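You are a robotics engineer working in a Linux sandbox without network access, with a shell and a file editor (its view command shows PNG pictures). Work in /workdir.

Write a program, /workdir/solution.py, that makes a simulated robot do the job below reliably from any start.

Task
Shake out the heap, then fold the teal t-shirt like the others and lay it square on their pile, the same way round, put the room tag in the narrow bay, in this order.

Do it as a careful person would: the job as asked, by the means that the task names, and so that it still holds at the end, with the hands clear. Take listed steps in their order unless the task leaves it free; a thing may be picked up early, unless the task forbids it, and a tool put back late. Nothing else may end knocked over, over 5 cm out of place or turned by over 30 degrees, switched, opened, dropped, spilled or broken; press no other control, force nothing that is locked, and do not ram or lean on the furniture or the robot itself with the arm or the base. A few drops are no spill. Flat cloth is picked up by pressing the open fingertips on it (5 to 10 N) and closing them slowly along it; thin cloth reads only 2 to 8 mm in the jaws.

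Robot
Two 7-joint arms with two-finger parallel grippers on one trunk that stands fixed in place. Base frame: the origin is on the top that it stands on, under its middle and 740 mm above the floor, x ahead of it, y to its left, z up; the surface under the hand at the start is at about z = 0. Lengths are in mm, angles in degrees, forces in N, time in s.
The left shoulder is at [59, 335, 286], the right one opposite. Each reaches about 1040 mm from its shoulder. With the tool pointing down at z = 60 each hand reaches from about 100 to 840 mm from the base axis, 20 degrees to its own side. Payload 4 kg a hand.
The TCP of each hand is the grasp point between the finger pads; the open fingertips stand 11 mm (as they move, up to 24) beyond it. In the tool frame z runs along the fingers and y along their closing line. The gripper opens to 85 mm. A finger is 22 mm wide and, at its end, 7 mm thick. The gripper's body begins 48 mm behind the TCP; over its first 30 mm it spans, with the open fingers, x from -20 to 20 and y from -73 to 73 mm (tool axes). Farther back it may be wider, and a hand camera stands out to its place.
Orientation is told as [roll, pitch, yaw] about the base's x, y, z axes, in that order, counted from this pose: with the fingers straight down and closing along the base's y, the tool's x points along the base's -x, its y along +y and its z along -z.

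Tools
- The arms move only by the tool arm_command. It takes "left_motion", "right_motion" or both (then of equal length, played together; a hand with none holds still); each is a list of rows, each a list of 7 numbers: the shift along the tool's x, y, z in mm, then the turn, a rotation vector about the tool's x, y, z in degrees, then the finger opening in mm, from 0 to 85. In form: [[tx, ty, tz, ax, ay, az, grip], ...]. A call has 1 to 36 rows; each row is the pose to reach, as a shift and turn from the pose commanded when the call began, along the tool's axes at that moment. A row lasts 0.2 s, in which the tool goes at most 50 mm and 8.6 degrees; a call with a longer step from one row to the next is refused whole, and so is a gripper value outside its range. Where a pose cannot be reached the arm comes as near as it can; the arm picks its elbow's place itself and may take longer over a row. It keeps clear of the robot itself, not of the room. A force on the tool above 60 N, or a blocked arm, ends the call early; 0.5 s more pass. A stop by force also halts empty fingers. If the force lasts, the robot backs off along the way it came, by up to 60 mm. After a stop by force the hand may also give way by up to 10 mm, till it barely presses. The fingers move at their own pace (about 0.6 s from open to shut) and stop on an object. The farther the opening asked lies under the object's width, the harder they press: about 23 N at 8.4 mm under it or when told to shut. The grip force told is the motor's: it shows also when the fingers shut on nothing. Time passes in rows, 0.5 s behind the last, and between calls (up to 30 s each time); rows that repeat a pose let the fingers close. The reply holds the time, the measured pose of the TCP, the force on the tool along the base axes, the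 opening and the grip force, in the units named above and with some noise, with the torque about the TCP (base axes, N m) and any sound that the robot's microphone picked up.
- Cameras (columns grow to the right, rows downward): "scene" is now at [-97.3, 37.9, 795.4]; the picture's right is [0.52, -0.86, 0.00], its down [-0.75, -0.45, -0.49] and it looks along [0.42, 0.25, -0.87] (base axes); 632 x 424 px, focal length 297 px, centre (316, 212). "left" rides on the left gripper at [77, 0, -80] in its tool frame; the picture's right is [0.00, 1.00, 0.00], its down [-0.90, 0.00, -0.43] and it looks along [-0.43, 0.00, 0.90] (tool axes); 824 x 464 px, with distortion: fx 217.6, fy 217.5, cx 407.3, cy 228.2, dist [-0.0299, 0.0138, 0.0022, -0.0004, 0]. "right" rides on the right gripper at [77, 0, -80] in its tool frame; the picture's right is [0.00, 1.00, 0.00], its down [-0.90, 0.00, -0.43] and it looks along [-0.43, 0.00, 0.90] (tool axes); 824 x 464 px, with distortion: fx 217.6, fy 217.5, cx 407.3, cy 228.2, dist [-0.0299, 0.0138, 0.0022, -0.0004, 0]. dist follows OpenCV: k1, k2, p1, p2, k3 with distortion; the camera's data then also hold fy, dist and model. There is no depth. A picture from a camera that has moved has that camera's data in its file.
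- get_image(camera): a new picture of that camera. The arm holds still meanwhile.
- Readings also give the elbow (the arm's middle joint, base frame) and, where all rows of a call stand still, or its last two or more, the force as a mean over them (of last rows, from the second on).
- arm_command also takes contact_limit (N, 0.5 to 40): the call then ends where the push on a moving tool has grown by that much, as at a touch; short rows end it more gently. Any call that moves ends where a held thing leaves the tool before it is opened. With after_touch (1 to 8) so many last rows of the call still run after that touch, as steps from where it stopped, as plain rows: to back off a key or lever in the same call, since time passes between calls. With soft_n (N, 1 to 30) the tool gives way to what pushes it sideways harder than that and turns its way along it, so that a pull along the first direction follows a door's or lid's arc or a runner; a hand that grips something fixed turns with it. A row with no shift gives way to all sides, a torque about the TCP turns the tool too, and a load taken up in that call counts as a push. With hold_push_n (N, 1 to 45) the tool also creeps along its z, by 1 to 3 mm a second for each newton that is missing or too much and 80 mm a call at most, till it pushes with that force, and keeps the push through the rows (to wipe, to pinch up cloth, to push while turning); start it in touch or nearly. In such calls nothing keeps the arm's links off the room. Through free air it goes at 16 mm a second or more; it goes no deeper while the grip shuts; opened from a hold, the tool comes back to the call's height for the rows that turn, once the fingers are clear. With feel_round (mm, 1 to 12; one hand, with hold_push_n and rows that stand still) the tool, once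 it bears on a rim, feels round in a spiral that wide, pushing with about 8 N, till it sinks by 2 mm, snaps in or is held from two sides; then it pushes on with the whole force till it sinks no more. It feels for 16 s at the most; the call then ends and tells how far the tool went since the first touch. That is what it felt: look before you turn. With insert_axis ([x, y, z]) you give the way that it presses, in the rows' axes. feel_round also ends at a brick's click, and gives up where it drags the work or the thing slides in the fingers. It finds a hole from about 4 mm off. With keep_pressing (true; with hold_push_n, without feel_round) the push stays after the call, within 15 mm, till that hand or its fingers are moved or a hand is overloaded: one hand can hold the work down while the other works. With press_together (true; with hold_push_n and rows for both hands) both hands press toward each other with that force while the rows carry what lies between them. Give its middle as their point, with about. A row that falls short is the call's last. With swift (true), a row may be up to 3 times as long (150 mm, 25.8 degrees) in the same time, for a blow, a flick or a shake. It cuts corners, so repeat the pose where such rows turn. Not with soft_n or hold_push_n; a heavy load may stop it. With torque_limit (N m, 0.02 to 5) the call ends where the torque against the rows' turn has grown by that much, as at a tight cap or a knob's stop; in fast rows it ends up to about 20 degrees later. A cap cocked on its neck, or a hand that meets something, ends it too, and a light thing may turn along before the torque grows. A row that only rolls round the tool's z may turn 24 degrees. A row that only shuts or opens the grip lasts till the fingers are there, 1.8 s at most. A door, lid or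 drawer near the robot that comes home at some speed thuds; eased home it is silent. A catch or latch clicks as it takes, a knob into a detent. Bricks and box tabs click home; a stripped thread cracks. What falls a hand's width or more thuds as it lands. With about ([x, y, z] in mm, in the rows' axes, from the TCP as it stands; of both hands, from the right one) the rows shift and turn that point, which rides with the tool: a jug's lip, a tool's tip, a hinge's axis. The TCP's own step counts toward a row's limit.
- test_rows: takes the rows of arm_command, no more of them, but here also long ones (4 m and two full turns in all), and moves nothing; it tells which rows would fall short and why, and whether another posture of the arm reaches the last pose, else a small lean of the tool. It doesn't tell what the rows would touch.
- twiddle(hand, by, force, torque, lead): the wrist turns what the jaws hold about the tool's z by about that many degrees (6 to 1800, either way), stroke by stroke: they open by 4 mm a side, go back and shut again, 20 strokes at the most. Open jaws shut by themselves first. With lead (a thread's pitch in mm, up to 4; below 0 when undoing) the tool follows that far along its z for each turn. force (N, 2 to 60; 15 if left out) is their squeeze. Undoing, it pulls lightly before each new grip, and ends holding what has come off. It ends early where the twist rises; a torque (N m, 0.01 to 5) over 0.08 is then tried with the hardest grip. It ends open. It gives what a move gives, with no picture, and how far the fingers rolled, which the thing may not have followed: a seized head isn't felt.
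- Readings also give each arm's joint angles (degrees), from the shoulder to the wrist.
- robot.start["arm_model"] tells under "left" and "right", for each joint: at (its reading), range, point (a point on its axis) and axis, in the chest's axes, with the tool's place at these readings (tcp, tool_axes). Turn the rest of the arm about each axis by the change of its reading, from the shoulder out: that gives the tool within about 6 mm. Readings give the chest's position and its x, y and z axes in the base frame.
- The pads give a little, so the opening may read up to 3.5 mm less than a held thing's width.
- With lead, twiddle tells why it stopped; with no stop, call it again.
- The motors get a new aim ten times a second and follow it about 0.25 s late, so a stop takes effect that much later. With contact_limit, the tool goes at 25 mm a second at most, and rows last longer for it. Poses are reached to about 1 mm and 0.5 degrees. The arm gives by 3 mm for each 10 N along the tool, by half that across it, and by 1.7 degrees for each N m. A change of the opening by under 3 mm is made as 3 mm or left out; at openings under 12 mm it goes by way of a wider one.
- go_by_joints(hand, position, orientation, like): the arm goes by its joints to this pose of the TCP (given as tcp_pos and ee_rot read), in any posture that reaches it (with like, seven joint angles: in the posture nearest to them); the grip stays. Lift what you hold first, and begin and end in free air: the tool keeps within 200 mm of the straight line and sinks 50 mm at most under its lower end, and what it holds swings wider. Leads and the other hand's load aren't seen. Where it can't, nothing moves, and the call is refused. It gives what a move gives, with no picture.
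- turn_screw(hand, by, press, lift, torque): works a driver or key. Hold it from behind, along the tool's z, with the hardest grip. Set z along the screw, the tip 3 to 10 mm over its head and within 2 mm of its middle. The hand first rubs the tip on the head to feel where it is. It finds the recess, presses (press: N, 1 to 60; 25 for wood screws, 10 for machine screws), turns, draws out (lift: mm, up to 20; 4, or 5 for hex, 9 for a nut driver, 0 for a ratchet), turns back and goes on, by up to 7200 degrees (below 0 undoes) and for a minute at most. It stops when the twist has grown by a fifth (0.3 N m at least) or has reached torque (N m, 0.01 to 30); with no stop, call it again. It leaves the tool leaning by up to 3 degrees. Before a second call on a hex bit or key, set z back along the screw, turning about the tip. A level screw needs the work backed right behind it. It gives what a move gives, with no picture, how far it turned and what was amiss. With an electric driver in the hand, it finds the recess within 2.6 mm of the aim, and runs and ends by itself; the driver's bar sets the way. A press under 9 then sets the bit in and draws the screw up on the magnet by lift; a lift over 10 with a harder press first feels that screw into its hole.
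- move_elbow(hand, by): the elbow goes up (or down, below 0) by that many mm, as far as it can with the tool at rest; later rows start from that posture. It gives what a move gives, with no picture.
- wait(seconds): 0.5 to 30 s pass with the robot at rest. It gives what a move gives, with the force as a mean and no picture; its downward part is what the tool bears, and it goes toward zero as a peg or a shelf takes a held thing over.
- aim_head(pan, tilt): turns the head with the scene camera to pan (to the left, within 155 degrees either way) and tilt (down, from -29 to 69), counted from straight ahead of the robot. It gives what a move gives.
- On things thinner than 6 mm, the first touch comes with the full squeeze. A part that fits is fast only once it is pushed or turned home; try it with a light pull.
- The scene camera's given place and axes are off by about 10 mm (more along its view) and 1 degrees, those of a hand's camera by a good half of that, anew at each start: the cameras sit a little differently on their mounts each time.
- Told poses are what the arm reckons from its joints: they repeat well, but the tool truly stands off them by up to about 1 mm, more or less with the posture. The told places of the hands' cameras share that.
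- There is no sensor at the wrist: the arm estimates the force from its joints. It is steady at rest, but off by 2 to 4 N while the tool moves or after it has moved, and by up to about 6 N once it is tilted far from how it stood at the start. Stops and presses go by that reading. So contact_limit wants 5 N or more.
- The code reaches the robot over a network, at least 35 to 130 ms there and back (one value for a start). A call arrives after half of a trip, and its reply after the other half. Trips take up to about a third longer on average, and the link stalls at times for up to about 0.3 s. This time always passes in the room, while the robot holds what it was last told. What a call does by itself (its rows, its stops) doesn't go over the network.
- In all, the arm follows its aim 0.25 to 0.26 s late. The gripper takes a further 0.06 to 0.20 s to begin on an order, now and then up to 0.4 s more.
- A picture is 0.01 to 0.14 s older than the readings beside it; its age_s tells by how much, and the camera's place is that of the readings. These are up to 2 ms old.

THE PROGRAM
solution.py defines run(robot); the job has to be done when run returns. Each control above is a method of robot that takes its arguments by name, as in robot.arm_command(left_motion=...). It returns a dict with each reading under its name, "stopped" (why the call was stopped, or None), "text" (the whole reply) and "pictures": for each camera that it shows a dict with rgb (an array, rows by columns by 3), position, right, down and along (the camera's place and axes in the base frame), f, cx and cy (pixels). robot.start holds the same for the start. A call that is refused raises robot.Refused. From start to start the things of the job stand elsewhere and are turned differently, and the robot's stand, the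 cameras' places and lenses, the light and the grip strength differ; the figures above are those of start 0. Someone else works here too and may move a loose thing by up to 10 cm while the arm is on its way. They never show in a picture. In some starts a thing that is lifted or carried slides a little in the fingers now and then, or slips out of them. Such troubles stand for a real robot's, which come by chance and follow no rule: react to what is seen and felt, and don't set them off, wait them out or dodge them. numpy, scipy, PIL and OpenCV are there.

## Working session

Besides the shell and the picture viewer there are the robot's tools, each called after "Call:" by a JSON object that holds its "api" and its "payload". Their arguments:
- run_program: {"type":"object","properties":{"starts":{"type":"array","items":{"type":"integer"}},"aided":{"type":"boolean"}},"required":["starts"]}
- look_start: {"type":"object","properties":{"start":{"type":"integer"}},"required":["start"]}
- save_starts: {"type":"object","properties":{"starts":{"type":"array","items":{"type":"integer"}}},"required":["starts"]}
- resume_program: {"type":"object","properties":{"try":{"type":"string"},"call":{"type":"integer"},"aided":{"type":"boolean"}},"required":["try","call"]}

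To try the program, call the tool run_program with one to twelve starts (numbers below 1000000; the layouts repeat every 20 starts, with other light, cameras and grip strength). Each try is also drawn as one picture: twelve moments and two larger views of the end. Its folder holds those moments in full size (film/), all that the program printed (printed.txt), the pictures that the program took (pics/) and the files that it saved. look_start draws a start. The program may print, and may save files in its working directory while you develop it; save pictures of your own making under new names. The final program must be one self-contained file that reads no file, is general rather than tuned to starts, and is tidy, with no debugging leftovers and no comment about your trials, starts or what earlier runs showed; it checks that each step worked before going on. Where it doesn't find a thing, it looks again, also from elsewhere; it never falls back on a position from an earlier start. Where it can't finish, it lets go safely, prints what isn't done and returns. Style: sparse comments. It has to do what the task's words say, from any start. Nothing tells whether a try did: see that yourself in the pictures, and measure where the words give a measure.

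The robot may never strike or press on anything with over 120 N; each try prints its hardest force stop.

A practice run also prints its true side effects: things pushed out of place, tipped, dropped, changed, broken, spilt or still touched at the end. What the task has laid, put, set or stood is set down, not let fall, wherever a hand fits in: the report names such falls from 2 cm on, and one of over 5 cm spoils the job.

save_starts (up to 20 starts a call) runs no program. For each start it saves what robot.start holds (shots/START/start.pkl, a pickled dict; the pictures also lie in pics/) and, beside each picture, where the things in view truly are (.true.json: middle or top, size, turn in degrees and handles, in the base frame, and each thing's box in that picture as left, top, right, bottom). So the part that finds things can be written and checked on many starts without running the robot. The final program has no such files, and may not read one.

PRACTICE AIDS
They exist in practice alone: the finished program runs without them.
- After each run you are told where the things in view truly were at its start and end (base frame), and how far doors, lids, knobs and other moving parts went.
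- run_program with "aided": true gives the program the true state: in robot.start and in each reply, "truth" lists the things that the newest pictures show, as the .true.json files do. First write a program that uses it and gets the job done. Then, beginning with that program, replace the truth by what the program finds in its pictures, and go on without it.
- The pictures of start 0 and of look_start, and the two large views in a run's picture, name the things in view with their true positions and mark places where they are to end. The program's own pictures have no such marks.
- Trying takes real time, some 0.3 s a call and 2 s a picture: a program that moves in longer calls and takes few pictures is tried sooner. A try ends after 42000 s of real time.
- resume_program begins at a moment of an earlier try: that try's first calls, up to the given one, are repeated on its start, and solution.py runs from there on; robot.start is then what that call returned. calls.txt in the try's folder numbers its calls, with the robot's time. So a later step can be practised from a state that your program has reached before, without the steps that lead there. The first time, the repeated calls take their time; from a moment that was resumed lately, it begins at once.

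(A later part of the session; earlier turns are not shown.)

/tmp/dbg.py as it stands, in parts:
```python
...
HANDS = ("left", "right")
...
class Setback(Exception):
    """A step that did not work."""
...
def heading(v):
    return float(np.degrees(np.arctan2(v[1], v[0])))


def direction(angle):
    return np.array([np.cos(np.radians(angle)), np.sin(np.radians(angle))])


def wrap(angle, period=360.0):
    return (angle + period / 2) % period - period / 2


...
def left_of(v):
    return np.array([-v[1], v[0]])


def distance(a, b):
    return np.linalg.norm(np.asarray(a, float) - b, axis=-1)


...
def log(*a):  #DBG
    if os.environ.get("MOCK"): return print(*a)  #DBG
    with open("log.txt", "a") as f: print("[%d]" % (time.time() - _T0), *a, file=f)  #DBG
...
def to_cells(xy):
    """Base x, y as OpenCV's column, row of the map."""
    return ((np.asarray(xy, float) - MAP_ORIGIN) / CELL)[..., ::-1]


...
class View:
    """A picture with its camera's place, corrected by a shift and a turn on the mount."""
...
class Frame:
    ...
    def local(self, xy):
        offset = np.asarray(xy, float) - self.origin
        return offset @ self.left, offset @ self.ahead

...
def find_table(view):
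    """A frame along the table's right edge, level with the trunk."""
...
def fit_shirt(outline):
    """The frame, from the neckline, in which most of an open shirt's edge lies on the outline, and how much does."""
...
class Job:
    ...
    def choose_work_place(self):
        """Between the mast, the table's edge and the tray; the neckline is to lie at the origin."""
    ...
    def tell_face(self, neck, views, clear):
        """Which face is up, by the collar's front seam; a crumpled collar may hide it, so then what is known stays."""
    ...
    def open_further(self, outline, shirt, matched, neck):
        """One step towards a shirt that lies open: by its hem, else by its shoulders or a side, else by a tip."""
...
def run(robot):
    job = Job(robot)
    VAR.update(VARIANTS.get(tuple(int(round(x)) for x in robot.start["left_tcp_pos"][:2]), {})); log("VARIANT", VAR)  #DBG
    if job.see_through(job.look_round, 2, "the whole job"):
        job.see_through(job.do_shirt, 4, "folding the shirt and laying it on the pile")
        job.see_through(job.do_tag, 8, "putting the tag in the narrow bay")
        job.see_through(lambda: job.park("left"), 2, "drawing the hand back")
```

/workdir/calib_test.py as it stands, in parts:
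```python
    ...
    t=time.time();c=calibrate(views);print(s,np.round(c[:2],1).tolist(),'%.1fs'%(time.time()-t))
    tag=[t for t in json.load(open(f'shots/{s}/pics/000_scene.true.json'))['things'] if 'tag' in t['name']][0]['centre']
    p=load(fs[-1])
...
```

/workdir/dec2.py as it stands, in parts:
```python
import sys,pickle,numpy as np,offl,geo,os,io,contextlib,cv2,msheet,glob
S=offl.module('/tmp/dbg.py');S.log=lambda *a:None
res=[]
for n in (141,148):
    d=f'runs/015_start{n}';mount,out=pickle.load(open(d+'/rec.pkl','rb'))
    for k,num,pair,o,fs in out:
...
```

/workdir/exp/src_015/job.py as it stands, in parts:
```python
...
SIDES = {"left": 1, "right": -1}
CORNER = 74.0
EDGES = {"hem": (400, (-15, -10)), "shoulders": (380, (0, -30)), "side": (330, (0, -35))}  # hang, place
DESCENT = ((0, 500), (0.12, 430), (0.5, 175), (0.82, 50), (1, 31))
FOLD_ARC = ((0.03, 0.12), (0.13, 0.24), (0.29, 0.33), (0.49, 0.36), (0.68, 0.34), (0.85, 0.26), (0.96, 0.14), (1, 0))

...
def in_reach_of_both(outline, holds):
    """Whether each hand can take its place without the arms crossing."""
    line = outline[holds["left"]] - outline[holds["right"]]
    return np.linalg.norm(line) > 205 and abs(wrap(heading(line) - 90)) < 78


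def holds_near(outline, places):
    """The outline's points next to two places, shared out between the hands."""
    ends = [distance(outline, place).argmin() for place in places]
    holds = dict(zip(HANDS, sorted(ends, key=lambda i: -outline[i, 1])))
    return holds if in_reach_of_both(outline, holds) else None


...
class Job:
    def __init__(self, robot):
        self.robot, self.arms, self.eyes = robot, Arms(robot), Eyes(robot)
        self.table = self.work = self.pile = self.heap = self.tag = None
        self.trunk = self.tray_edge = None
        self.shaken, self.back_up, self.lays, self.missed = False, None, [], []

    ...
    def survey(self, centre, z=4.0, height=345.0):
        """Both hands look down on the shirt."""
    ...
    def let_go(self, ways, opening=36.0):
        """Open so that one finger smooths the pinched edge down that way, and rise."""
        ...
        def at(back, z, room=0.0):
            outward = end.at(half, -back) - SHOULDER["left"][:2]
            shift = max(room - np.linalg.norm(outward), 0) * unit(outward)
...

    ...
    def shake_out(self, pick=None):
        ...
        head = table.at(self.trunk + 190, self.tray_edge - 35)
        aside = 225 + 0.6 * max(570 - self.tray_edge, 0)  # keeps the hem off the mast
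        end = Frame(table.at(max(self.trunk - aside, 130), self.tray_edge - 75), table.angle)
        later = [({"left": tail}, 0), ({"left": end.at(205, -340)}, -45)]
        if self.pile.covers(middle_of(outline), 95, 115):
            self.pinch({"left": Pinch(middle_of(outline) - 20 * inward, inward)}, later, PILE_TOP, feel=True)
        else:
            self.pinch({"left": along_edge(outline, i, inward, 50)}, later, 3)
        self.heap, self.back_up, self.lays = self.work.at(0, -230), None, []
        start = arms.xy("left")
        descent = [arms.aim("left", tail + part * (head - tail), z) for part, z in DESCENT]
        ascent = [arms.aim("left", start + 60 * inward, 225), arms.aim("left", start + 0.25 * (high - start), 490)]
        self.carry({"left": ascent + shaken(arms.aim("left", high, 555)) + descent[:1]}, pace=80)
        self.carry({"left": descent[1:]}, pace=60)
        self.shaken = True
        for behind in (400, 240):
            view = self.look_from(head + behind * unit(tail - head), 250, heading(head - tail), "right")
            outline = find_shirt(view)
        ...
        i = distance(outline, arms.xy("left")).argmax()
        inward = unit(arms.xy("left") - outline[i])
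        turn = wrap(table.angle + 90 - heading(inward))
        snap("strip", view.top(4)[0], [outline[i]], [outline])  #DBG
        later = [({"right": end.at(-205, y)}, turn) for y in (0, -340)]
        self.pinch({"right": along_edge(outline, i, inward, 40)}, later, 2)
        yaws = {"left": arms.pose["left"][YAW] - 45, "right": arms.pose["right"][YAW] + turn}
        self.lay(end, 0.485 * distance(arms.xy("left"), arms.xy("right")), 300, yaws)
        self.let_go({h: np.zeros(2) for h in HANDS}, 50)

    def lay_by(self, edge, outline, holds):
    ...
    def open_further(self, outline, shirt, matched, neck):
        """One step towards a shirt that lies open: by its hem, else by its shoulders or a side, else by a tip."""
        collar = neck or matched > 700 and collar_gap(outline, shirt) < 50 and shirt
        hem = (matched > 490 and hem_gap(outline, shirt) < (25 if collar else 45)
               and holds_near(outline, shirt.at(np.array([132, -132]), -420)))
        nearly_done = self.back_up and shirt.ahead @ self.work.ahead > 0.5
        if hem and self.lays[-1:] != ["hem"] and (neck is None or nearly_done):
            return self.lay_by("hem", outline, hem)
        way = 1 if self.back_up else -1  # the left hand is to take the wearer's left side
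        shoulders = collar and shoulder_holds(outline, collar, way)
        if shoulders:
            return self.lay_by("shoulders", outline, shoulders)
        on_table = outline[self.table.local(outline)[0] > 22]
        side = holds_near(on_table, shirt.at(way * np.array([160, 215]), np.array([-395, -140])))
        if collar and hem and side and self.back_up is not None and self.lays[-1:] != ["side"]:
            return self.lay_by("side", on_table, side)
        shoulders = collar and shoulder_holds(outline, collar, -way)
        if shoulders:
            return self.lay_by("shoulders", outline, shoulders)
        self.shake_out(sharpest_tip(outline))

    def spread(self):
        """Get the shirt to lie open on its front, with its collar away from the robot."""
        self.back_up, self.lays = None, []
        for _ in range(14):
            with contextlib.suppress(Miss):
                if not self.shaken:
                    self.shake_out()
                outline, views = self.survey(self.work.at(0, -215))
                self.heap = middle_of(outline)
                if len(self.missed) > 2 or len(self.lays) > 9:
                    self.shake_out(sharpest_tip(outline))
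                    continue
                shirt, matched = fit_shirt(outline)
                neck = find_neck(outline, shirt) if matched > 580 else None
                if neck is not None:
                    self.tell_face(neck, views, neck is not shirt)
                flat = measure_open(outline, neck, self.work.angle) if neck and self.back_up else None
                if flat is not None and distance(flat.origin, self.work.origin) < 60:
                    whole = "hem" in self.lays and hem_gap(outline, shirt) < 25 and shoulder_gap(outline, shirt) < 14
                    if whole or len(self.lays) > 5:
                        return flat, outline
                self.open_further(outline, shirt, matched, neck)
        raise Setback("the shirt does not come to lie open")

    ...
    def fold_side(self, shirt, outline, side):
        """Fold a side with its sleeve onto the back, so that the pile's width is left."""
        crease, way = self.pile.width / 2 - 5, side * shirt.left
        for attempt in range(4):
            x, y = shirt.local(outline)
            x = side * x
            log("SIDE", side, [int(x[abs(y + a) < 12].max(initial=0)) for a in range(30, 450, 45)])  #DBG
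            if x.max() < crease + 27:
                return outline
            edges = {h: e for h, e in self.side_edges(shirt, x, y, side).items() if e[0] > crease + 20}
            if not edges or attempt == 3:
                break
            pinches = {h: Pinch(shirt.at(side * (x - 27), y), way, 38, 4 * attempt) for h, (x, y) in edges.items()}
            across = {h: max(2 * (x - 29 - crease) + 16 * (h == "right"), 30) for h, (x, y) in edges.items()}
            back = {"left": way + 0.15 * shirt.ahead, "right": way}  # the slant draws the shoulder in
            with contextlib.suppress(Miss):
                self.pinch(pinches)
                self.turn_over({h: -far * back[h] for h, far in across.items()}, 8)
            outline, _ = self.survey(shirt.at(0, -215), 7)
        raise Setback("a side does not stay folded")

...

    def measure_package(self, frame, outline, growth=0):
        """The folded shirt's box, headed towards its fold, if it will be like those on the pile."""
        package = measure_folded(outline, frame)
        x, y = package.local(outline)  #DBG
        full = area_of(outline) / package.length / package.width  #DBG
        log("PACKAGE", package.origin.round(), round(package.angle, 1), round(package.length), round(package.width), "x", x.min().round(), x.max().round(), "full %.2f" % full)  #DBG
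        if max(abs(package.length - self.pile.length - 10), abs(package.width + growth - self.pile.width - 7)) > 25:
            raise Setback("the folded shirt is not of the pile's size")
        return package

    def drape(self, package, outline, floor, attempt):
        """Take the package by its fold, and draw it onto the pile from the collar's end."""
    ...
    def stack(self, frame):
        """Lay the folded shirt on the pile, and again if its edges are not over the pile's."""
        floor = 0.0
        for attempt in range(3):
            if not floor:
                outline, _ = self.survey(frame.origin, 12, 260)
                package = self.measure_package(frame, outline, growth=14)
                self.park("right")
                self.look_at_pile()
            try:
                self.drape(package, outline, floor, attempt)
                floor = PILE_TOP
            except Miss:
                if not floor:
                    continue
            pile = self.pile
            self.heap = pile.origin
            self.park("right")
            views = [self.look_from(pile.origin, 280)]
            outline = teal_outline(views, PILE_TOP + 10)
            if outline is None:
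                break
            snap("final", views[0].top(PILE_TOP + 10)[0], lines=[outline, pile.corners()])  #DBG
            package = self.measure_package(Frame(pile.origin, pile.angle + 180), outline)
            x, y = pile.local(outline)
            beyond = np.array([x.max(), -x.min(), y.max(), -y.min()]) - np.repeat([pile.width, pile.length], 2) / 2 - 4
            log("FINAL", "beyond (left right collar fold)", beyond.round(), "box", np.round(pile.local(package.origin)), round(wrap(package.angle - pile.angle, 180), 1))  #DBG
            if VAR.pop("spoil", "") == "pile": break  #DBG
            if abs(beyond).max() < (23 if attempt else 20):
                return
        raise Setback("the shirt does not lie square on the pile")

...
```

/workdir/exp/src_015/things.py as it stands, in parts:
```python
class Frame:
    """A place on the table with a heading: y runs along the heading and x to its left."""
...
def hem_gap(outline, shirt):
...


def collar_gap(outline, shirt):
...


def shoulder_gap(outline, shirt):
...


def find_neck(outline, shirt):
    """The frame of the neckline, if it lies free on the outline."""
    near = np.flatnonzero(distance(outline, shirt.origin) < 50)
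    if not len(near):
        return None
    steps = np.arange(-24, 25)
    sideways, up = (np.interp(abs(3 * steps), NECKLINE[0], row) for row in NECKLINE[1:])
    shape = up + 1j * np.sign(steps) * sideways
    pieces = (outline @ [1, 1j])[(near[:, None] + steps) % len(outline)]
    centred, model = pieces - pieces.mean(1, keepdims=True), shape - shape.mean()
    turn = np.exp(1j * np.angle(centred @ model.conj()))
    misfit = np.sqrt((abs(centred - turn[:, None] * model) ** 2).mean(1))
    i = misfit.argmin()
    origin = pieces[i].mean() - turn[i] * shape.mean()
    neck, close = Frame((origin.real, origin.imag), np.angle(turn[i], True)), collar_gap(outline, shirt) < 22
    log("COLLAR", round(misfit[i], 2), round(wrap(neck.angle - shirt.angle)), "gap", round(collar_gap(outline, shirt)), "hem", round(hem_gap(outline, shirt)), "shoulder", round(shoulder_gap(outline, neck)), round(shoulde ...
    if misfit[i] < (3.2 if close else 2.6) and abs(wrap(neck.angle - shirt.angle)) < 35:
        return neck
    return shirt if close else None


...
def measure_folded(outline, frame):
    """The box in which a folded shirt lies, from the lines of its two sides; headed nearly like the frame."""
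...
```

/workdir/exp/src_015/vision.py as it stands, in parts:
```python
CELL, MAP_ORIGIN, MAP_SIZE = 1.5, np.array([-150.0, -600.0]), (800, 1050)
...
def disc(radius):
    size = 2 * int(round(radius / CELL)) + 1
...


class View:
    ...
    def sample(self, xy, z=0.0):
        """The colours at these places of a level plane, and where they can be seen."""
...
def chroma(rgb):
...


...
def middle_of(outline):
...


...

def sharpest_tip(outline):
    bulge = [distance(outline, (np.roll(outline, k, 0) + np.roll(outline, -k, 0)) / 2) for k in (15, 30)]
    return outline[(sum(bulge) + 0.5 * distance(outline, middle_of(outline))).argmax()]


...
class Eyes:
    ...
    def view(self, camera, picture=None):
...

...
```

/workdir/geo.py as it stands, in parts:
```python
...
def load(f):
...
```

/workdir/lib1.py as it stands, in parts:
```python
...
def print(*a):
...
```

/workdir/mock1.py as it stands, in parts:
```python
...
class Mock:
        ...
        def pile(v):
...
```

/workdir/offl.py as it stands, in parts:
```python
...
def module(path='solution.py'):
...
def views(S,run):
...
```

View /workdir/view/a.png

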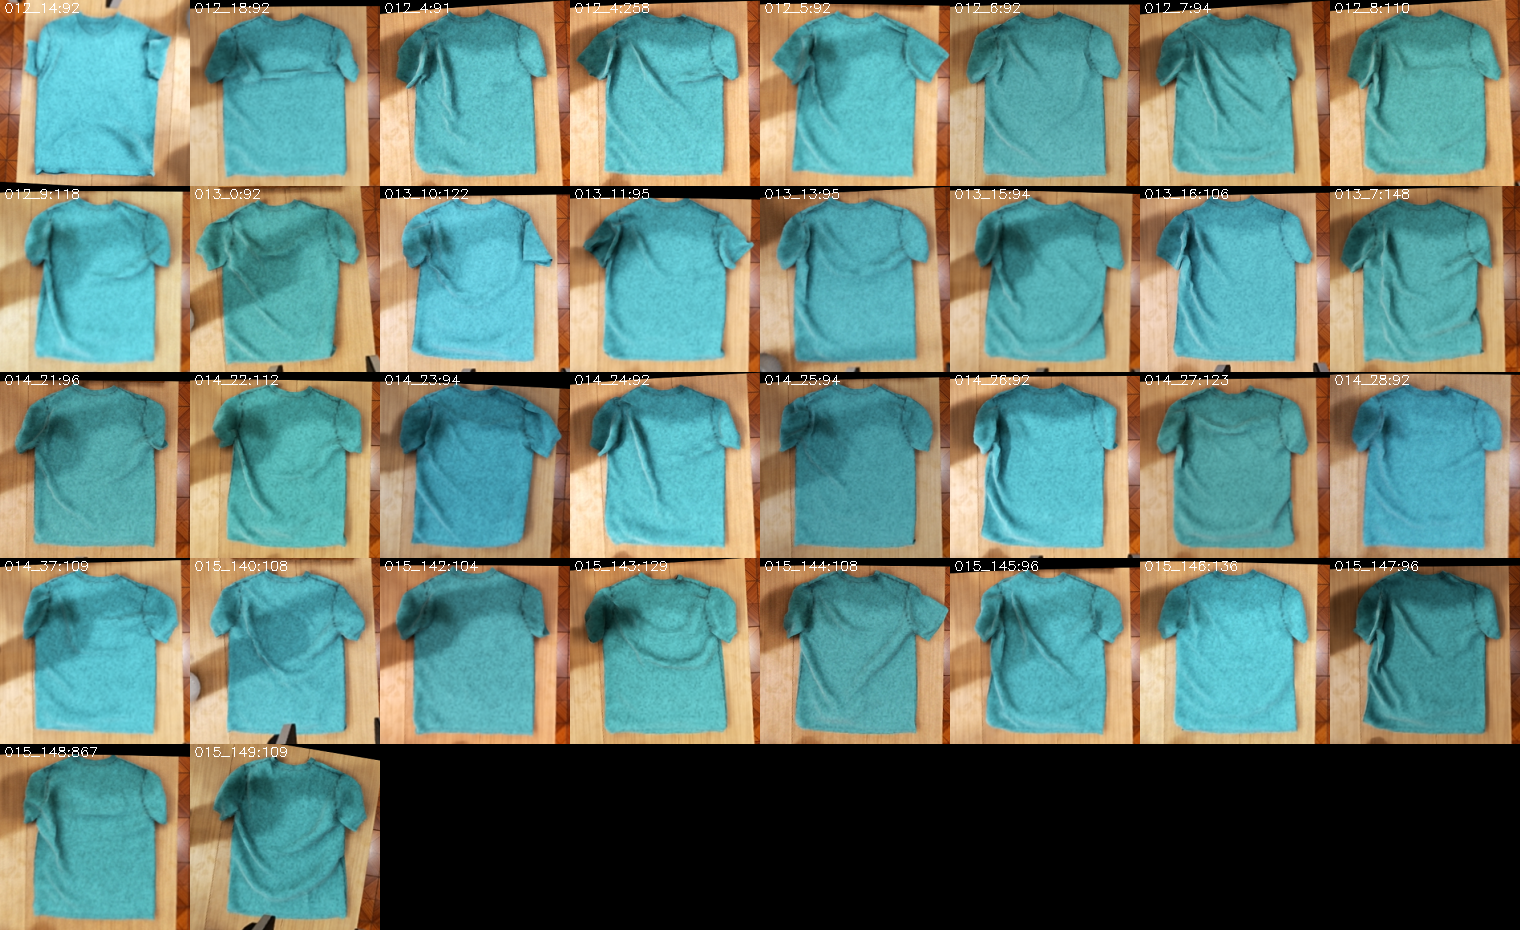

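```bash
cd /workdir && python - <<'E'
import re
def sub(path,a,b):
    s=open(path).read();assert s.count(a)==1,(path,a,s.count(a));open(path,'w').write(s.replace(a,b))
V,T,J='src/vision.py','src/things.py','src/job.py'
sub(V,'''def sharpest_tip(outline):
    bulge = [distance(outline, (np.roll(outline, k, 0) + np.roll(outline, -k, 0)) / 2) for k in (15, 30)]
    return outline[(sum(bulge) + 0.5 * distance(outline, middle_of(outline))).argmax()]
''','''def sharpest_tip(outline, tried):
    """The outline's sharpest tip, other than those at the places tried."""
    score = 0.5 * distance(outline, middle_of(outline)) - 999 * sum(distance(outline, place) < 70 for place in tried)
    for k in (15, 30):
        before, after = outline - np.roll(outline, k, 0), np.roll(outline, -k, 0) - outline
        score += np.sign((left_of(before.T).T * after).sum(1)) * distance(before, after) / 2
    return outline[score.argmax()]
''')
sub(T,'''def find_neck(outline, shirt):
    """The frame of the neckline, if it lies free on the outline."""
    near = np.flatnonzero(distance(outline, shirt.origin) < 50)
    if not len(near):
''','''def find_neck(outline, shirt, matched):
    """The frame of the neckline, if it lies free on the outline."""
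    near = np.flatnonzero(distance(outline, shirt.origin) < 50)
    if not len(near) or matched < 530:
''')
sub(T,'''    neck, close = Frame((origin.real, origin.imag), np.angle(turn[i], True)), collar_gap(outline, shirt) < 22
''','''    neck = Frame((origin.real, origin.imag), np.angle(turn[i], True))
    close = matched > 580 and collar_gap(outline, shirt) < 22
''')
s=open(T).read()
s+='''

def creased_area(view, box, z):
    """How much of a folded shirt's top, short of the collar, lies in the shade of creases and steps."""
    x, y = np.meshgrid(np.arange(-130, 130, CELL), np.arange(-150, 150, CELL))
    rgb, seen = view.sample(box.at(x, y), z)
    shade = cv2.morphologyEx(np.log(chroma(rgb)[2]), cv2.MORPH_BLACKHAT, disc(9))
    top = seen & (abs(x) < box.width / 2 - 20) & (abs(y - 25) < box.length / 2 - 45)
    return (shade[top] > 0.3).sum() * CELL ** 2
'''
open(T,'w').write(s)
sub(J,'''CORNER = 74.0
''','''CORNER = 74.0
ACROSS = 105.0  # the easiest heading from the right hand to the left one
PATIENCE = 1400.0
''')
sub(J,"abs(wrap(heading(line) - 90)) < 78","abs(wrap(heading(line) - ACROSS)) < 90")
sub(J,"key=lambda i: -outline[i, 1])","key=lambda i: -outline[i] @ direction(ACROSS))")
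sub(J,"self.shaken, self.back_up, self.lays, self.missed = False, None, [], []","self.shaken, self.back_up = False, None\n        self.lays, self.missed, self.tried = [], [], []")
sub(J,"        self.heap, self.back_up, self.lays = self.work.at(0, -230), None, []\n","        self.heap, self.back_up, self.lays, self.tried = self.work.at(0, -230), None, [], [outline[i]]\n")
sub(J,"        self.let_go({h: np.zeros(2) for h in HANDS}, 50)\n","        self.tried += map(arms.xy, HANDS)\n        self.let_go({h: np.zeros(2) for h in HANDS}, 50)\n")
s=open(J).read().replace("sharpest_tip(outline))","sharpest_tip(outline, self.tried))");open(J,'w').write(s)
sub(J,'''        for _ in range(14):
            with''','''        while self.arms.reading["t"] < PATIENCE:
            with''')
sub(J,"neck = find_neck(outline, shirt) if matched > 580 else None","neck = find_neck(outline, shirt, matched)")
sub(J,'''                    whole = "hem" in self.lays and hem_gap(outline, shirt) < 25 and shoulder_gap(outline, shirt) < 14
                    if whole or len(self.lays) > 5:
''','''                    shoulders = min(shoulder_gap(outline, shirt), shoulder_gap(outline, neck))
                    if "hem" in self.lays and hem_gap(outline, shirt) < 25 and shoulders < 14 or len(self.lays) > 5:
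''')
sub(J,"self.pile.width / 2 - 5, side","self.pile.width / 2 - 8, side")
sub(J,'+ 16 * (h == "right")','+ 10 * (h == "right")')
sub(J,"way + 0.15 * shirt.ahead","way + 0.1 * shirt.ahead")
sub(J,'''    def measure_package(self, frame, outline, growth=0):
        """The folded shirt's box, headed towards its fold, if it will be like those on the pile."""
        package = measure_folded(outline, frame)
''','''    def measure_package(self, frame, outline, view, floor):
        """The folded shirt's box, headed towards its fold, if it will be like those on the pile."""
        package = measure_folded(outline, frame)
        growth, creases = (0, 450) if floor else (14, 850)  # drawing it onto the pile widens and smooths it
''')
sub(J,'''"full %.2f" % full)  #DBG''','''"full %.2f" % full, "creased", creased_area(view, package, floor + 11))  #DBG''')
sub(J,'''            raise Setback("the folded shirt is not of the pile's size")
''','''            raise Setback("the folded shirt is not of the pile's size")
        if creased_area(view, package, floor + 11) > creases:
            raise Setback("the folded shirt is not smooth")
''')
sub(J,'''                outline, _ = self.survey(frame.origin, 12, 260)
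                package = self.measure_package(frame, outline, growth=14)
''','''                outline, views = self.survey(frame.origin, 12, 260)
                package = self.measure_package(frame, outline, views[0], floor)
''')
sub(J,"self.measure_package(Frame(pile.origin, pile.angle + 180), outline)","self.measure_package(Frame(pile.origin, pile.angle + 180), outline, views[0], floor)")
E
cat build.py mk.sh; sed -n 1,200p mock1.py
```

```text
"""build.py [--final] 'start:{...}' ... -> solution.py"""
import sys,pickle,re
VAR=dict(rounds=14,crease=-8,hem=10,tilt=0.0,tries=1)
V={}
for a in sys.argv[1:]:
    if a.startswith('--'): continue
    n,d=a.split(':',1);k=tuple(int(round(x)) for x in pickle.load(open(f'shots/{n}/start.pkl','rb'))['left_tcp_pos'][:2]);V[k]=eval('dict('+d+')')
s=''.join(open(f'src/{p}.py').read()+(f'VAR, VARIANTS = {VAR}, {V}  #DBG\n' if p=='debug' else '') for p in('motion','debug','vision','things','job'))
if '--final' in sys.argv: s=''.join(l for l in s.splitlines(True) if '#DBG' not in l)
open('solution.py','w').write(s)
# usage: mk.sh FLAT starts...
F=$1; shift
for n in "$@"; do echo $n; done | xargs -P2 -I{} sh -c "FLAT=$F timeout 560 python mock1.py {} 2>&1 | sed -e 's/ F \[0, 0, 0\]//g' > /tmp/m{}.txt"
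for n in "$@"; do echo "--- $n"; grep -A1 -E '!!|SETBACK|Traceback|Error|^==|PLACE|FINAL|TAG IN|PACKAGE|File' /tmp/m$n.txt | grep -v '^--' | cut -c1-200; done
"""Offline stand-in: kinematics + single-layer PBD cloth + crude renderer. For logic tests only."""
import pickle,json,glob,sys,os,numpy as np,cv2
from kin import *
R0=np.diag([-1.,1,-1])
EDGE={0:-335,3:-435,11:-435,18:-435,**{k:-385 for k in(1,2,5,9,10,15,17,19)},**{k:-485 for k in(4,6,7,8,12,16,13,14)}}
def uv(u,v): return np.array([u-v,u+v])/2**.5
def dirn(a): return np.array([np.cos(np.radians(a)),np.sin(np.radians(a))])
SHAPE=np.array([(-157,-224),(157,-224),(157,45),(170,15),(207,68),(145,185),(54,216),(30,200),(-30,200),(-54,216),(-145,185),(-207,68),(-170,15),(-157,45)],np.float32)
class Cloth:
    def __init__(s,h=15.6):
        I,J=np.meshgrid(np.arange(-15,16),np.arange(-14,14),indexing='ij');P=np.stack([I*h,J*16.],-1)
        ok=np.array([[cv2.pointPolygonTest(SHAPE,tuple(map(float,p)),True)>-6 for p in r] for r in P])
        idx=-np.ones(ok.shape,int);idx[ok]=np.arange(ok.sum());s.rest=P[ok];s.sets=[]
        def at(di,dj): return np.pad(idx,2,constant_values=-1)[2+di:2+di+ok.shape[0],2+dj:2+dj+ok.shape[1]]
        for di,dj,k in((1,0,1),(0,1,1),(1,1,.8),(1,-1,.8),(2,0,.01),(0,2,.01)):
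            B=at(di,dj);m=ok&(B>=0);c=((I//max(di,1)) if di else (J//dj))%2
            for par in(0,1):
                a,b=idx[m&(c==par)],B[m&(c==par)];s.sets.append((a,b,np.linalg.norm(s.rest[a]-s.rest[b],axis=1),k))
        q=np.stack([idx,at(1,0),at(1,1),at(0,1)],-1).reshape(-1,4);t=np.vstack([q[:,[0,1,2]],q[:,[0,2,3]],q[:,[0,1,3]],q[:,[1,2,3]]]);s.tri=t[(t>=0).all(1)]
        s.x=np.c_[s.rest,np.ones(len(s.rest))];s.v=s.x*0;s.pins={};s.floor=lambda x:np.ones(len(x));s.calm=0
        near=lambda p:int(np.argmin(np.linalg.norm(s.rest-p,axis=1)))
        s.own=[near(p) for p in((-157,-208),(157,-208),(232,68),(-232,68))];s.neck=near((0,192))
    def step(s,T,targets):
        n=int(T*600);dt=T/n;x,v=s.x,s.v
        ids=np.concatenate([s.pins[h][0] for h in targets]+[np.zeros(0,int)]).astype(int)
        if not len(ids) and s.calm>2: return
        a0=x[ids].copy();a1=np.vstack([targets[h] for h in targets]+[np.zeros((0,3))])
        for k in range(n):
            if k%10==0: fl=s.floor(x)
            v[:,2]-=9810*dt;v*=1-4*dt;p=x+v*dt;goal=a0+(a1-a0)*(k+1)/n;p[ids]=goal
            for a,b,L,st in s.sets:
                d=p[b]-p[a];l=np.sqrt((d*d).sum(1))+1e-9;d*=(st*.5*(1-L/l))[:,None];p[a]+=d;p[b]-=d
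                if st==1:p[ids]=goal
            pen=np.maximum(fl-p[:,2],0);p[:,2]+=np.minimum(pen,2);t=p[:,:2]-x[:,:2];l=np.sqrt((t*t).sum(1))+1e-9
            p[:,:2]-=t*np.minimum(1,1.2*np.minimum(pen,1)/l)[:,None];p[ids]=goal
            v=(p-x)/dt;x=p
        s.x,s.v=x,v;s.calm=0 if len(ids) else s.calm+1
class Mock:
    class Refused(Exception):pass
    def __init__(s,n,seed=0):
        s.rng=np.random.default_rng(n+seed);n%=20
        s.start=pickle.load(open(f'/workdir/shots/{n}/start.pkl','rb'));s.T={}
        for f in glob.glob(f'/workdir/shots/{n}/pics/*.true.json'):
            for t in json.load(open(f))['things']: s.T[t['name']]=t
        b=s.T['narrow bay'];e=dirn(b['yaw']);f=np.array([-e[1],e[0]]);c=np.array(b['top'][:2])
        for k,p,sz,z in(('washing tray',c+127*f-2.5*e,[226,320,18],[0,18]),('folded yellow t-shirt',c+153*f,[189,229,21],[27,48]),('folded red t-shirt',c+158*f,[189,229,21],[4,28])):
            s.T.setdefault(k,dict(name=k,centre=[*p,np.mean(z)],size=sz,yaw=b['yaw'],foot_top_z=z))
        s.arm={h:Arm(s.start['arm_model'][h]) for h in('left','right')}
        s.w={'left':85.,'right':85.};s.t=0;s.swept={h:set() for h in s.w};s.tagheld=None;s.edge=EDGE[n];s.awake=0;s.drop=None;s.warn={}
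        s.scene=dict(s.start['pictures']['scene']);s.head=np.array(s.start['head pan, tilt'],float)
        g=lambda sx,sy:cv2.GaussianBlur(s.rng.normal(size=(1400,1400)).astype(np.float32),(0,0),sx,sigmaY=sy)
        a,b=g(1.5,9),g(3,3);s.tex=np.clip(np.array([205,155,105.])*(1+.05*a/a.std()+.03*b/b.std())[...,None],0,255).astype(np.uint8)
        c=s.cloth=Cloth();H=np.array(s.T['teal t-shirt']['centre'][:2]);own=np.array(s.T['teal t-shirt']['own_corners'])[:,:2]
        e=(own[2]-own[3])/np.linalg.norm(own[2]-own[3]);f=np.array([-e[1],e[0]]);r=c.rest
        px=r[:,0]*.47;py=r[:,1]*.25-15*(abs(r[:,0])>150)
        c.x=np.c_[H+px[:,None]*e+py[:,None]*f,16+13*np.sin(r[:,0]/9)*np.sin(r[:,1]/7.3)*(abs(r[:,0])<170)];c.calm=9;c.floor=s.height
        s.start=dict(s.start);s.start['pictures']={k:s.render(k) for k in s.start['pictures']};s.start['truth']=s.truth()
    def boxes(s):
        T=s.T;t=T['washing tray'];b=T['narrow bay'];out=[(t['centre'][:2],t['size'][:2],t['yaw'],0,18,(190,125,70)),(b['top'][:2],b['size'],b['yaw'],17,18,(165,105,58))]
        for k,c in(('folded red t-shirt',(170,35,35)),('folded yellow t-shirt',(230,190,45)),('red tape gun',(200,60,25)),('room tag',(240,225,170))):
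            if k in T: t=T[k];out.append((t['centre'][:2],t['size'][:2],t['yaw'],*t['foot_top_z'],c))
        return out
    def height(s,x):
        z=np.ones(len(x))
        for c,sz,yaw,z0,z1,_ in s.boxes()[:4]:
            d=dirn(yaw);q=x[:,:2]-c;m=(abs(q@d)<sz[0]/2)&(abs(q@[-d[1],d[0]])<sz[1]/2);z[m]=np.maximum(z[m],z1+1)
        z[(x[:,1]-x[:,0])/2**.5<s.edge]=-740
        return z
    def truth(s):
        c=s.cloth;t=s.T['teal t-shirt'];t.update(centre=c.x.mean(0).round().tolist(),own_corners=c.x[c.own].round().tolist(),neck=c.x[c.neck].round().tolist(),top_z=c.x[:,2].max().round(),lies_open=0)
        return [dict(t) for t in s.T.values()]
    def render(s,cam):
        if cam=='scene': p=dict(s.scene)
        else:
            x,R=s.arm[cam].fk(s.arm[cam].q)[:2];a=np.radians(25.5)
            p=dict(position=x+R@[77,0,-80],right=R@[0,1,0],down=R@[-np.cos(a),0,-np.sin(a)],along=R@[-np.sin(a),0,np.cos(a)],f=217.6,fy=217.6,cx=407.,cy=228.,dist=[0.]*5,rgb=np.zeros((464,824,3)))
        H,W=p['rgb'].shape[:2];A=np.array([p['right'],p['down'],p['along']],float);o=np.array(p['position'],float)
        U,V=np.meshgrid((np.arange(W)-p['cx'])/p['f'],(np.arange(H)-p['cy'])/p['f']);d=np.stack([U,V,U*0+1],-1)@A
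        k=-o[2]/np.minimum(d[...,2],-1e-3);X,Y=o[0]+k*d[...,0],o[1]+k*d[...,1];u,v=(X+Y)/2**.5,(Y-X)/2**.5
        im=cv2.remap(s.tex,np.float32(np.clip(v+700,0,1399)),np.float32(np.clip(u+350,0,1399)),1)
        im[(v<s.edge)|(u>930)|(u<-350)]=(120,50,18);im[v>s.edge+860]=(170,200,110)
        def pr(P):
            q=(np.asarray(P,float)-o)@A.T;z=np.maximum(q[...,2:],5);return np.int32(np.clip(q[...,:2]/z*p['f']+[p['cx'],p['cy']],-5000,5000)*8),q[...,2]
        for c,sz,yaw,z0,z1,col in s.boxes():
            e=dirn(yaw);f=np.array([-e[1],e[0]]);C=np.array([c+a*sz[0]/2*e+b*sz[1]/2*f for a,b in((1,1),(1,-1),(-1,-1),(-1,1))])
            lo,dl=pr(np.c_[C,[z0]*4]);hi,_=pr(np.c_[C,[z1]*4])
            if dl.min()<5: continue
            cv2.fillConvexPoly(im,cv2.convexHull(np.vstack([lo,hi])),[.8*x for x in col],cv2.LINE_AA,3);cv2.fillConvexPoly(im,hi,col,cv2.LINE_AA,3)
        c=s.cloth;P,dep=pr(c.x);t=c.tri;N=np.cross(c.x[t[:,1]]-c.x[t[:,0]],c.x[t[:,2]]-c.x[t[:,0]]);sh=.6+.4*abs(N[:,2])/(np.linalg.norm(N,axis=1)+1e-9)
        for i in np.argsort(c.x[t,2].mean(1)):
            if dep[t[i]].min()>10: cv2.fillConvexPoly(im,P[t[i]],(25*sh[i],130*sh[i],135*sh[i]),8,3)
        if cam!='scene': im[int(228+.22*217):,200:620]=20
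        p['rgb']=im;return p
    def reply(s,**k):
        d={'t':s.t,'stopped':None,'text':'','truth':s.truth(),'pictures':{},'head pan, tilt':list(s.head)}
        for h,a in s.arm.items():
            p,R,P,A=a.fk(a.q);held=s.cloth.pins.get(h)
            w=max(s.w[h],0.1 if held is None else 2.4);w=max(w,s.tagheld[1]) if s.tagheld and s.tagheld[0]==h else w
            d.update({h+'_tcp_pos':list(p.round(1)),h+'_ee_rot':list(Rot.from_matrix(R@R0).as_euler('xyz',degrees=True)),h+'_width':w,h+'_contact_force':[0,0,0],h+'_finger_force':23 if w>s.w[h] else 0,h+'_joint angles':list(a.q),h+'_elbow':list(P[3])})
        d.update(k);return d
    def tick(s,T):
        c=s.cloth;tg={}
        for h,a in s.arm.items():
            p,R=a.fk(a.q)[:2];w=s.w[h];tip=p+R[:,2]*(np.sqrt(57.15**2-(w/2-5.2)**2)-32.9);q=(c.x-tip)@R
            low=tip[2]<s.height(tip[None])[0]+14
            if s.drop and s.t>s.drop[1] and h==s.drop[0] and h in c.pins: print('  MOCK slip',h);del c.pins[h];s.drop=None
            if h in c.pins:
                if w>10: del c.pins[h]
            elif w>8: s.swept[h]=(s.swept[h] if low else set())|(set(np.flatnonzero((abs(q[:,0])<13)&(abs(q[:,1])<w/2+4)&(q[:,2]<14)&(q[:,2]>-45))) if low else set())
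            elif s.swept[h]:
                ids=np.array(sorted(s.swept[h]));s.swept[h]=set();y=q[ids,1]
                c.pins[h]=(ids,np.c_[q[ids,0],(y-y.mean())*.15,-3-.7*(np.ptp(y)/2-abs(y-(y.max()+y.min())/2))])
            if h in c.pins: tg[h]=tip+c.pins[h][1]@R.T
            t=s.T['room tag'];g=(np.array(t['centre'])-p)@R;e=np.r_[dirn(t['yaw']),0];ww=75*abs(e@R[:,1])+32*abs(np.cross([0,0,1],e)@R[:,1])
            if s.tagheld and s.tagheld[0]==h:
                cen=p+R@s.tagheld[2];e=R@s.tagheld[3];t.update(centre=cen.tolist(),yaw=np.degrees(np.arctan2(e[1],e[0])),foot_top_z=[cen[2]-8.5,cen[2]+8.5])
                if w>s.tagheld[1]: s.tagheld=None;print('  MOCK tag let go',cen.round(),round(t['yaw']),'bay',s.T['narrow bay']);t['foot_top_z']=[max(z,19) for z in t['foot_top_z']] if cen[2]>12 else t['foot_top_z']
            elif not s.tagheld and abs(g[0])<24 and abs(g[1])<45 and -10<g[2]<30 and w<ww: g[1]=0;s.tagheld=(h,ww,g,e@R)
            if np.hypot(*tip[:2])<75: s.warn['MAST']=(h,tip.round())
        if len(tg)==2:
            (a,_),(b,_)=c.pins['left'],c.pins['right'];ex=np.linalg.norm(tg['left'].mean(0)-tg['right'].mean(0))-np.linalg.norm(c.rest[a][:,None]-c.rest[b],axis=-1).min()
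            if ex>25: s.warn['STRETCH']=max(s.warn.get('STRETCH',0),round(ex))
        (pl,Rl),(pr,Rr)=[a.fk(a.q)[:2] for a in s.arm.values()]
        B=np.array([[0,0,0],[0,45,-60],[0,-45,-60],[75,0,-90],[0,0,-130],[0,0,-220],[0,0,-310]]);r=np.array([15,30,30,32,48,48,50])
        gap=(np.linalg.norm((pl+B@Rl.T)[:,None]-(pr+B@Rr.T),axis=-1)-r[:,None]-r).min()
        if gap<10: s.warn['HANDS']=min(s.warn.get('HANDS',(99,)),(round(gap),pl.round().tolist(),pr.round().tolist()))
        s.awake+=T*(bool(tg) or c.calm<=2);c.step(T,tg);s.t+=T
    def arm_command(s,left_motion=None,right_motion=None,**kw):
        M={h:m for h,m in(('left',left_motion),('right',right_motion)) if m}
        base={h:s.arm[h].fk(s.arm[h].q)[:2] for h in M};n=len(list(M.values())[0]);assert n<=36 and all(len(m)==n for m in M.values())
        k=3 if kw.get('swift') else 1;worst={};assert not(kw.get('swift') and kw.get('hold_push_n'))
        for h,m in M.items():
            m=np.array([[0]*7]+m);assert np.linalg.norm(np.diff(m[:,:3],axis=0),axis=1).max()<=50*k;assert 0<=m[:,6].min() and m[:,6].max()<=85
            r=Rot.from_rotvec(m[:,3:6],degrees=True);d=(r[:-1].inv()*r[1:]).as_rotvec(degrees=True)
            assert np.linalg.norm(d,axis=1).max()<=8.6*k,d
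        for i in range(n):
            for h,m in M.items():
                p=base[h][0]+base[h][1]@m[i][:3];R=base[h][1]@Rot.from_rotvec(m[i][3:6],degrees=True).as_matrix()
                if kw.get('hold_push_n'): p=p+R[:,2]*(p[2]-s.height(p[None])[0]-22*-R[2,2])/-R[2,2]
                a=s.arm[h];q,e,er,P=a.ik(p,R);dq=np.abs(q-a.q).max();a.q=q;s.w[h]=m[i][6]
                if e>3 or er>2 or dq>25*k: worst[h]=(i,n,p.round(),round(e),round(er),round(dq),q.round())
            s.tick(.2)
        for h,w in worst.items():print('  !!SHORT',h,*w)
        s.tick(.4);s.tick(.4)
        if s.warn: print('  !!',s.warn);s.warn={}
        return s.reply()
    def get_image(s,camera): s.tick(.15);return dict(stopped=None,text='',truth=s.truth(),pictures={camera:s.render(camera)})
    def aim_head(s,pan,tilt):
        def F(p,t): return Rot.from_euler('yz',[t,p],degrees=True).as_matrix()
        Q=F(pan,tilt)@F(*s.head).T;Z=F(pan-s.head[0],0);s.head=np.array([pan,tilt],float)
        for k in('right','down','along'): s.scene[k]=Q@s.scene[k]
        s.tick(1);return s.reply()
    def move_elbow(s,hand,by):
        a=s.arm[hand];p,R=a.fk(a.q)[:2]
        for k in range(60): a.q=a.ik(p,R,up=.3)[0]
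        s.tick(1.2);return s.reply()
    def wait(s,seconds): s.tick(seconds);return s.reply()
if __name__=='__main__':
    import importlib.util,shutil
    for n in map(int,sys.argv[1:]):
        d=os.environ['MOCK']=f'/tmp/mock{n}';shutil.rmtree(d,True);os.makedirs(d)
        spec=importlib.util.spec_from_file_location('s',os.environ.get('SOL','solution.py'));S=importlib.util.module_from_spec(spec);spec.loader.exec_module(S)
        m=Mock(n)
        if os.environ.get('DROP'): h,t=os.environ['DROP'].split(',');m.drop=(h,float(t))
        c=m.cloth;near=lambda p:int(np.argmin(np.linalg.norm(c.rest-p,axis=1)));nl,nr=near((-60,192)),near((60,192))
        S.front_seam=lambda v,neck:0.3 if (c.x[nl,:2]-c.x[nr,:2])@neck.left>0 else 1.3
        S.find_bay=lambda v,g,*a:S.Frame(m.T['narrow bay']['top'][:2],m.T['narrow bay']['yaw']+90)
        fp=S.find_pile
        def pile(v):
            p=fp(v);return p and S.Frame(p.origin,p.angle+180*(abs(S.wrap(p.angle-135))>90),218,181)
        S.find_pile=pile
        if os.environ.get('ONLYTAG'):
            S.Job.do_shirt=lambda j:None;ft=S.find_tag
            def ft2(v,*a):
                r=ft(v,*a)
                if len(a)==3: pickle.dump((v.camera,v.picture,a),open('/tmp/tagv.pkl','wb'))
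                return r
            S.find_tag=ft2
        F=os.environ.get('FLAT')
        if F:
            ls=S.Job.lay_by
            def flat(job,state='open'):
                r=c.rest.copy();o=job.work.at(0,-195);z=np.ones(len(r));job.shaken=True
                if state=='flap': k=r[:,1]>80;r[k,1]=160-r[k,1];z[k]=3;o=job.table.at(max(job.trunk-225,130)+45,job.tray_edge-75-80)
                if state=='near': r[:,1]*=-1;o=job.work.at(-35,17-224)
                c.x=np.c_[o+r[:,1:]*dirn(46)-r[:,:1]*dirn(136),z];c.v*=0
            def lay(job,e,o,h): ls(job,e,o,h);flat(job,'open' if e!='hem' else 'near')
            S.Job.lay_by=lay
            if F in '23': S.Job.shake_out=lambda job,*a:flat(job,'open' if F=='2' else 'flap')
        S.run(m);print('== start',n,'t %.0f awake %.0f'%(m.t,m.awake))
```

```bash
cd /workdir && sed -i 's/job.see_through(job.do_shirt, 4,/job.see_through(job.do_shirt, 6,/' src/job.py && python build.py && cp solution.py /tmp/dbg.py && cp exp/solution_015.py solution.py && cat > dec4.py <<'E'
import pickle,numpy as np,offl,geo,glob,cv2,seq,msheet,sys
S=offl.module('/tmp/dbg.py');S.log=lambda *a:None
ims=[]
for n,ks in ((141,(4,6,10,12,14,16,20,22,30,36)),(148,(2,4,6,8,10,12,13,15,17,18,20,26,32,44,46,48,53,55,57,62,64,66,70,72,74))):
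    d='runs/015_start%d'%n;mount,out=pickle.load(open(d+'/rec.pkl','rb'))
    job=S.Job.__new__(S.Job);head=S.View('scene',geo.load(d+'/pics/000_scene'),mount['scene']);job.table=S.find_table(head)
    vs=[S.View(f[:-4].split('_')[-1],geo.load(f),mount[f[:-4].split('_')[-1]]) for f in sorted(glob.glob(d+'/pics/00*.png'))]
    job.pile=next(filter(None,map(S.find_pile,vs)));job.choose_work_place()
    for k,num,pair,o,fs in out:
        if k not in ks: continue
        job.lays=[];job.back_up=None
        aside=225+0.6*max(570-job.tray_edge,0);end=S.Frame(job.table.at(max(job.trunk-aside,130),job.tray_edge-75),job.table.angle)
        x,y=end.local(o);top=o[y>-60];x=x[y>-60];job.tried=[top[x.argmax()],top[x.argmin()]]
        shirt,m=S.fit_shirt(o);neck=S.find_neck(o,shirt,m);res=[]
        if neck:
            job.tell_face(neck,[S.View(c,geo.load(f),mount[c]) for c,f in zip(('left','right'),fs)],neck is not shirt)
        job.lay_by=lambda e,oo,h:res.append((e,[oo[h['left']],oo[h['right']]]));job.shake_out=lambda p:res.append(('shake',[p]))
        job.open_further(o,shirt,m,neck);e,pts=res[0]
        print(n,k,m,'neck',neck is not None,'back',job.back_up,e,[job.table.local(p)[0].round() for p in pts],round(S.heading(pts[0]-pts[-1])))
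        im=cv2.imread(glob.glob(d+'/s%03d_*'%k)[0])
        for p,c in zip(pts,((0,255,255),(255,0,255))): cv2.circle(im,tuple(np.round(S.to_cells(p)).astype(int).tolist()),8,c,-1)
        im=msheet.rot(im,0,620,-540,80,2.8)[:221,:221].copy();cv2.putText(im,'%d %d %s'%(n,k,e),(4,14),0,0.45,(255,255,255),1);ims.append(im)
c=7
while len(ims)%c: ims.append(ims[0]*0)
cv2.imwrite('view/a.png',np.vstack([np.hstack(ims[i:i+c]) for i in range(0,len(ims),c)]))
E
python dec4.py
```

```text
141 4 1152 neck True back True hem [np.float64(331.0), np.float64(68.0)] 135
141 6 852 neck False back None hem [np.float64(348.0), np.float64(86.0)] 137
141 10 552 neck False back None shake [np.float64(284.0)] 0
141 12 558 neck True back True shoulders [np.float64(153.0), np.float64(-5.0)] -175
141 14 570 neck True back True shoulders [np.float64(148.0), np.float64(-7.0)] -174
141 16 546 neck True back False shoulders [np.float64(149.0), np.float64(-5.0)] -174
141 20 606 neck False back None shake [np.float64(269.0)] 0
141 22 576 neck True back False shoulders [np.float64(152.0), np.float64(-8.0)] -175
141 30 672 neck False back None shake [np.float64(268.0)] 0
141 36 654 neck False back None shake [np.float64(276.0)] 0
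148 2 570 neck False back None shake [np.float64(174.0)] 0
148 4 432 neck False back None shake [np.float64(97.0)] 0
148 6 666 neck True back True shoulders [np.float64(157.0), np.float64(-2.0)] -174
148 8 690 neck True back True shoulders [np.float64(176.0), np.float64(-1.0)] -178
148 10 480 neck False back None shake [np.float64(257.0)] 0
148 12 516 neck False back None hem [np.float64(327.0), np.float64(71.0)] 120
148 13 492 neck False back None shake [np.float64(48.0)] 0
148 15 474 neck False back None shake [np.float64(17.0)] 0
148 17 528 neck False back None hem [np.float64(460.0), np.float64(318.0)] 80
148 18 630 neck False back None hem [np.float64(348.0), np.float64(89.0)] 134
148 20 942 neck True back True shoulders [np.float64(226.0), np.float64(34.0)] 175
148 26 372 neck False back None shake [np.float64(79.0)] 0
148 32 744 neck True back True shoulders [np.float64(160.0), np.float64(13.0)] -170
148 44 558 neck False back None shake [np.float64(20.0)] 0
148 46 438 neck False back None shake [np.float64(28.0)] 0
148 48 480 neck False back None shake [np.float64(28.0)] 0
148 53 600 neck False back None hem [np.float64(78.0), np.float64(100.0)] 40
148 55 666 neck False back None hem [np.float64(371.0), np.float64(376.0)] 44
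148 57 462 neck False back None shake [np.float64(36.0)] 0
148 62 462 neck False back None shake [np.float64(334.0)] 0
148 64 678 neck True back False shoulders [np.float64(223.0), np.float64(44.0)] 179
148 66 570 neck True back False shoulders [np.float64(230.0), np.float64(54.0)] -179
148 70 570 neck True back False shoulders [np.float64(226.0), np.float64(59.0)] -177
148 72 1008 neck False back None hem [np.float64(421.0), np.float64(158.0)] 132
148 74 834 neck False back None hem [np.float64(365.0), np.float64(385.0)] 41
```

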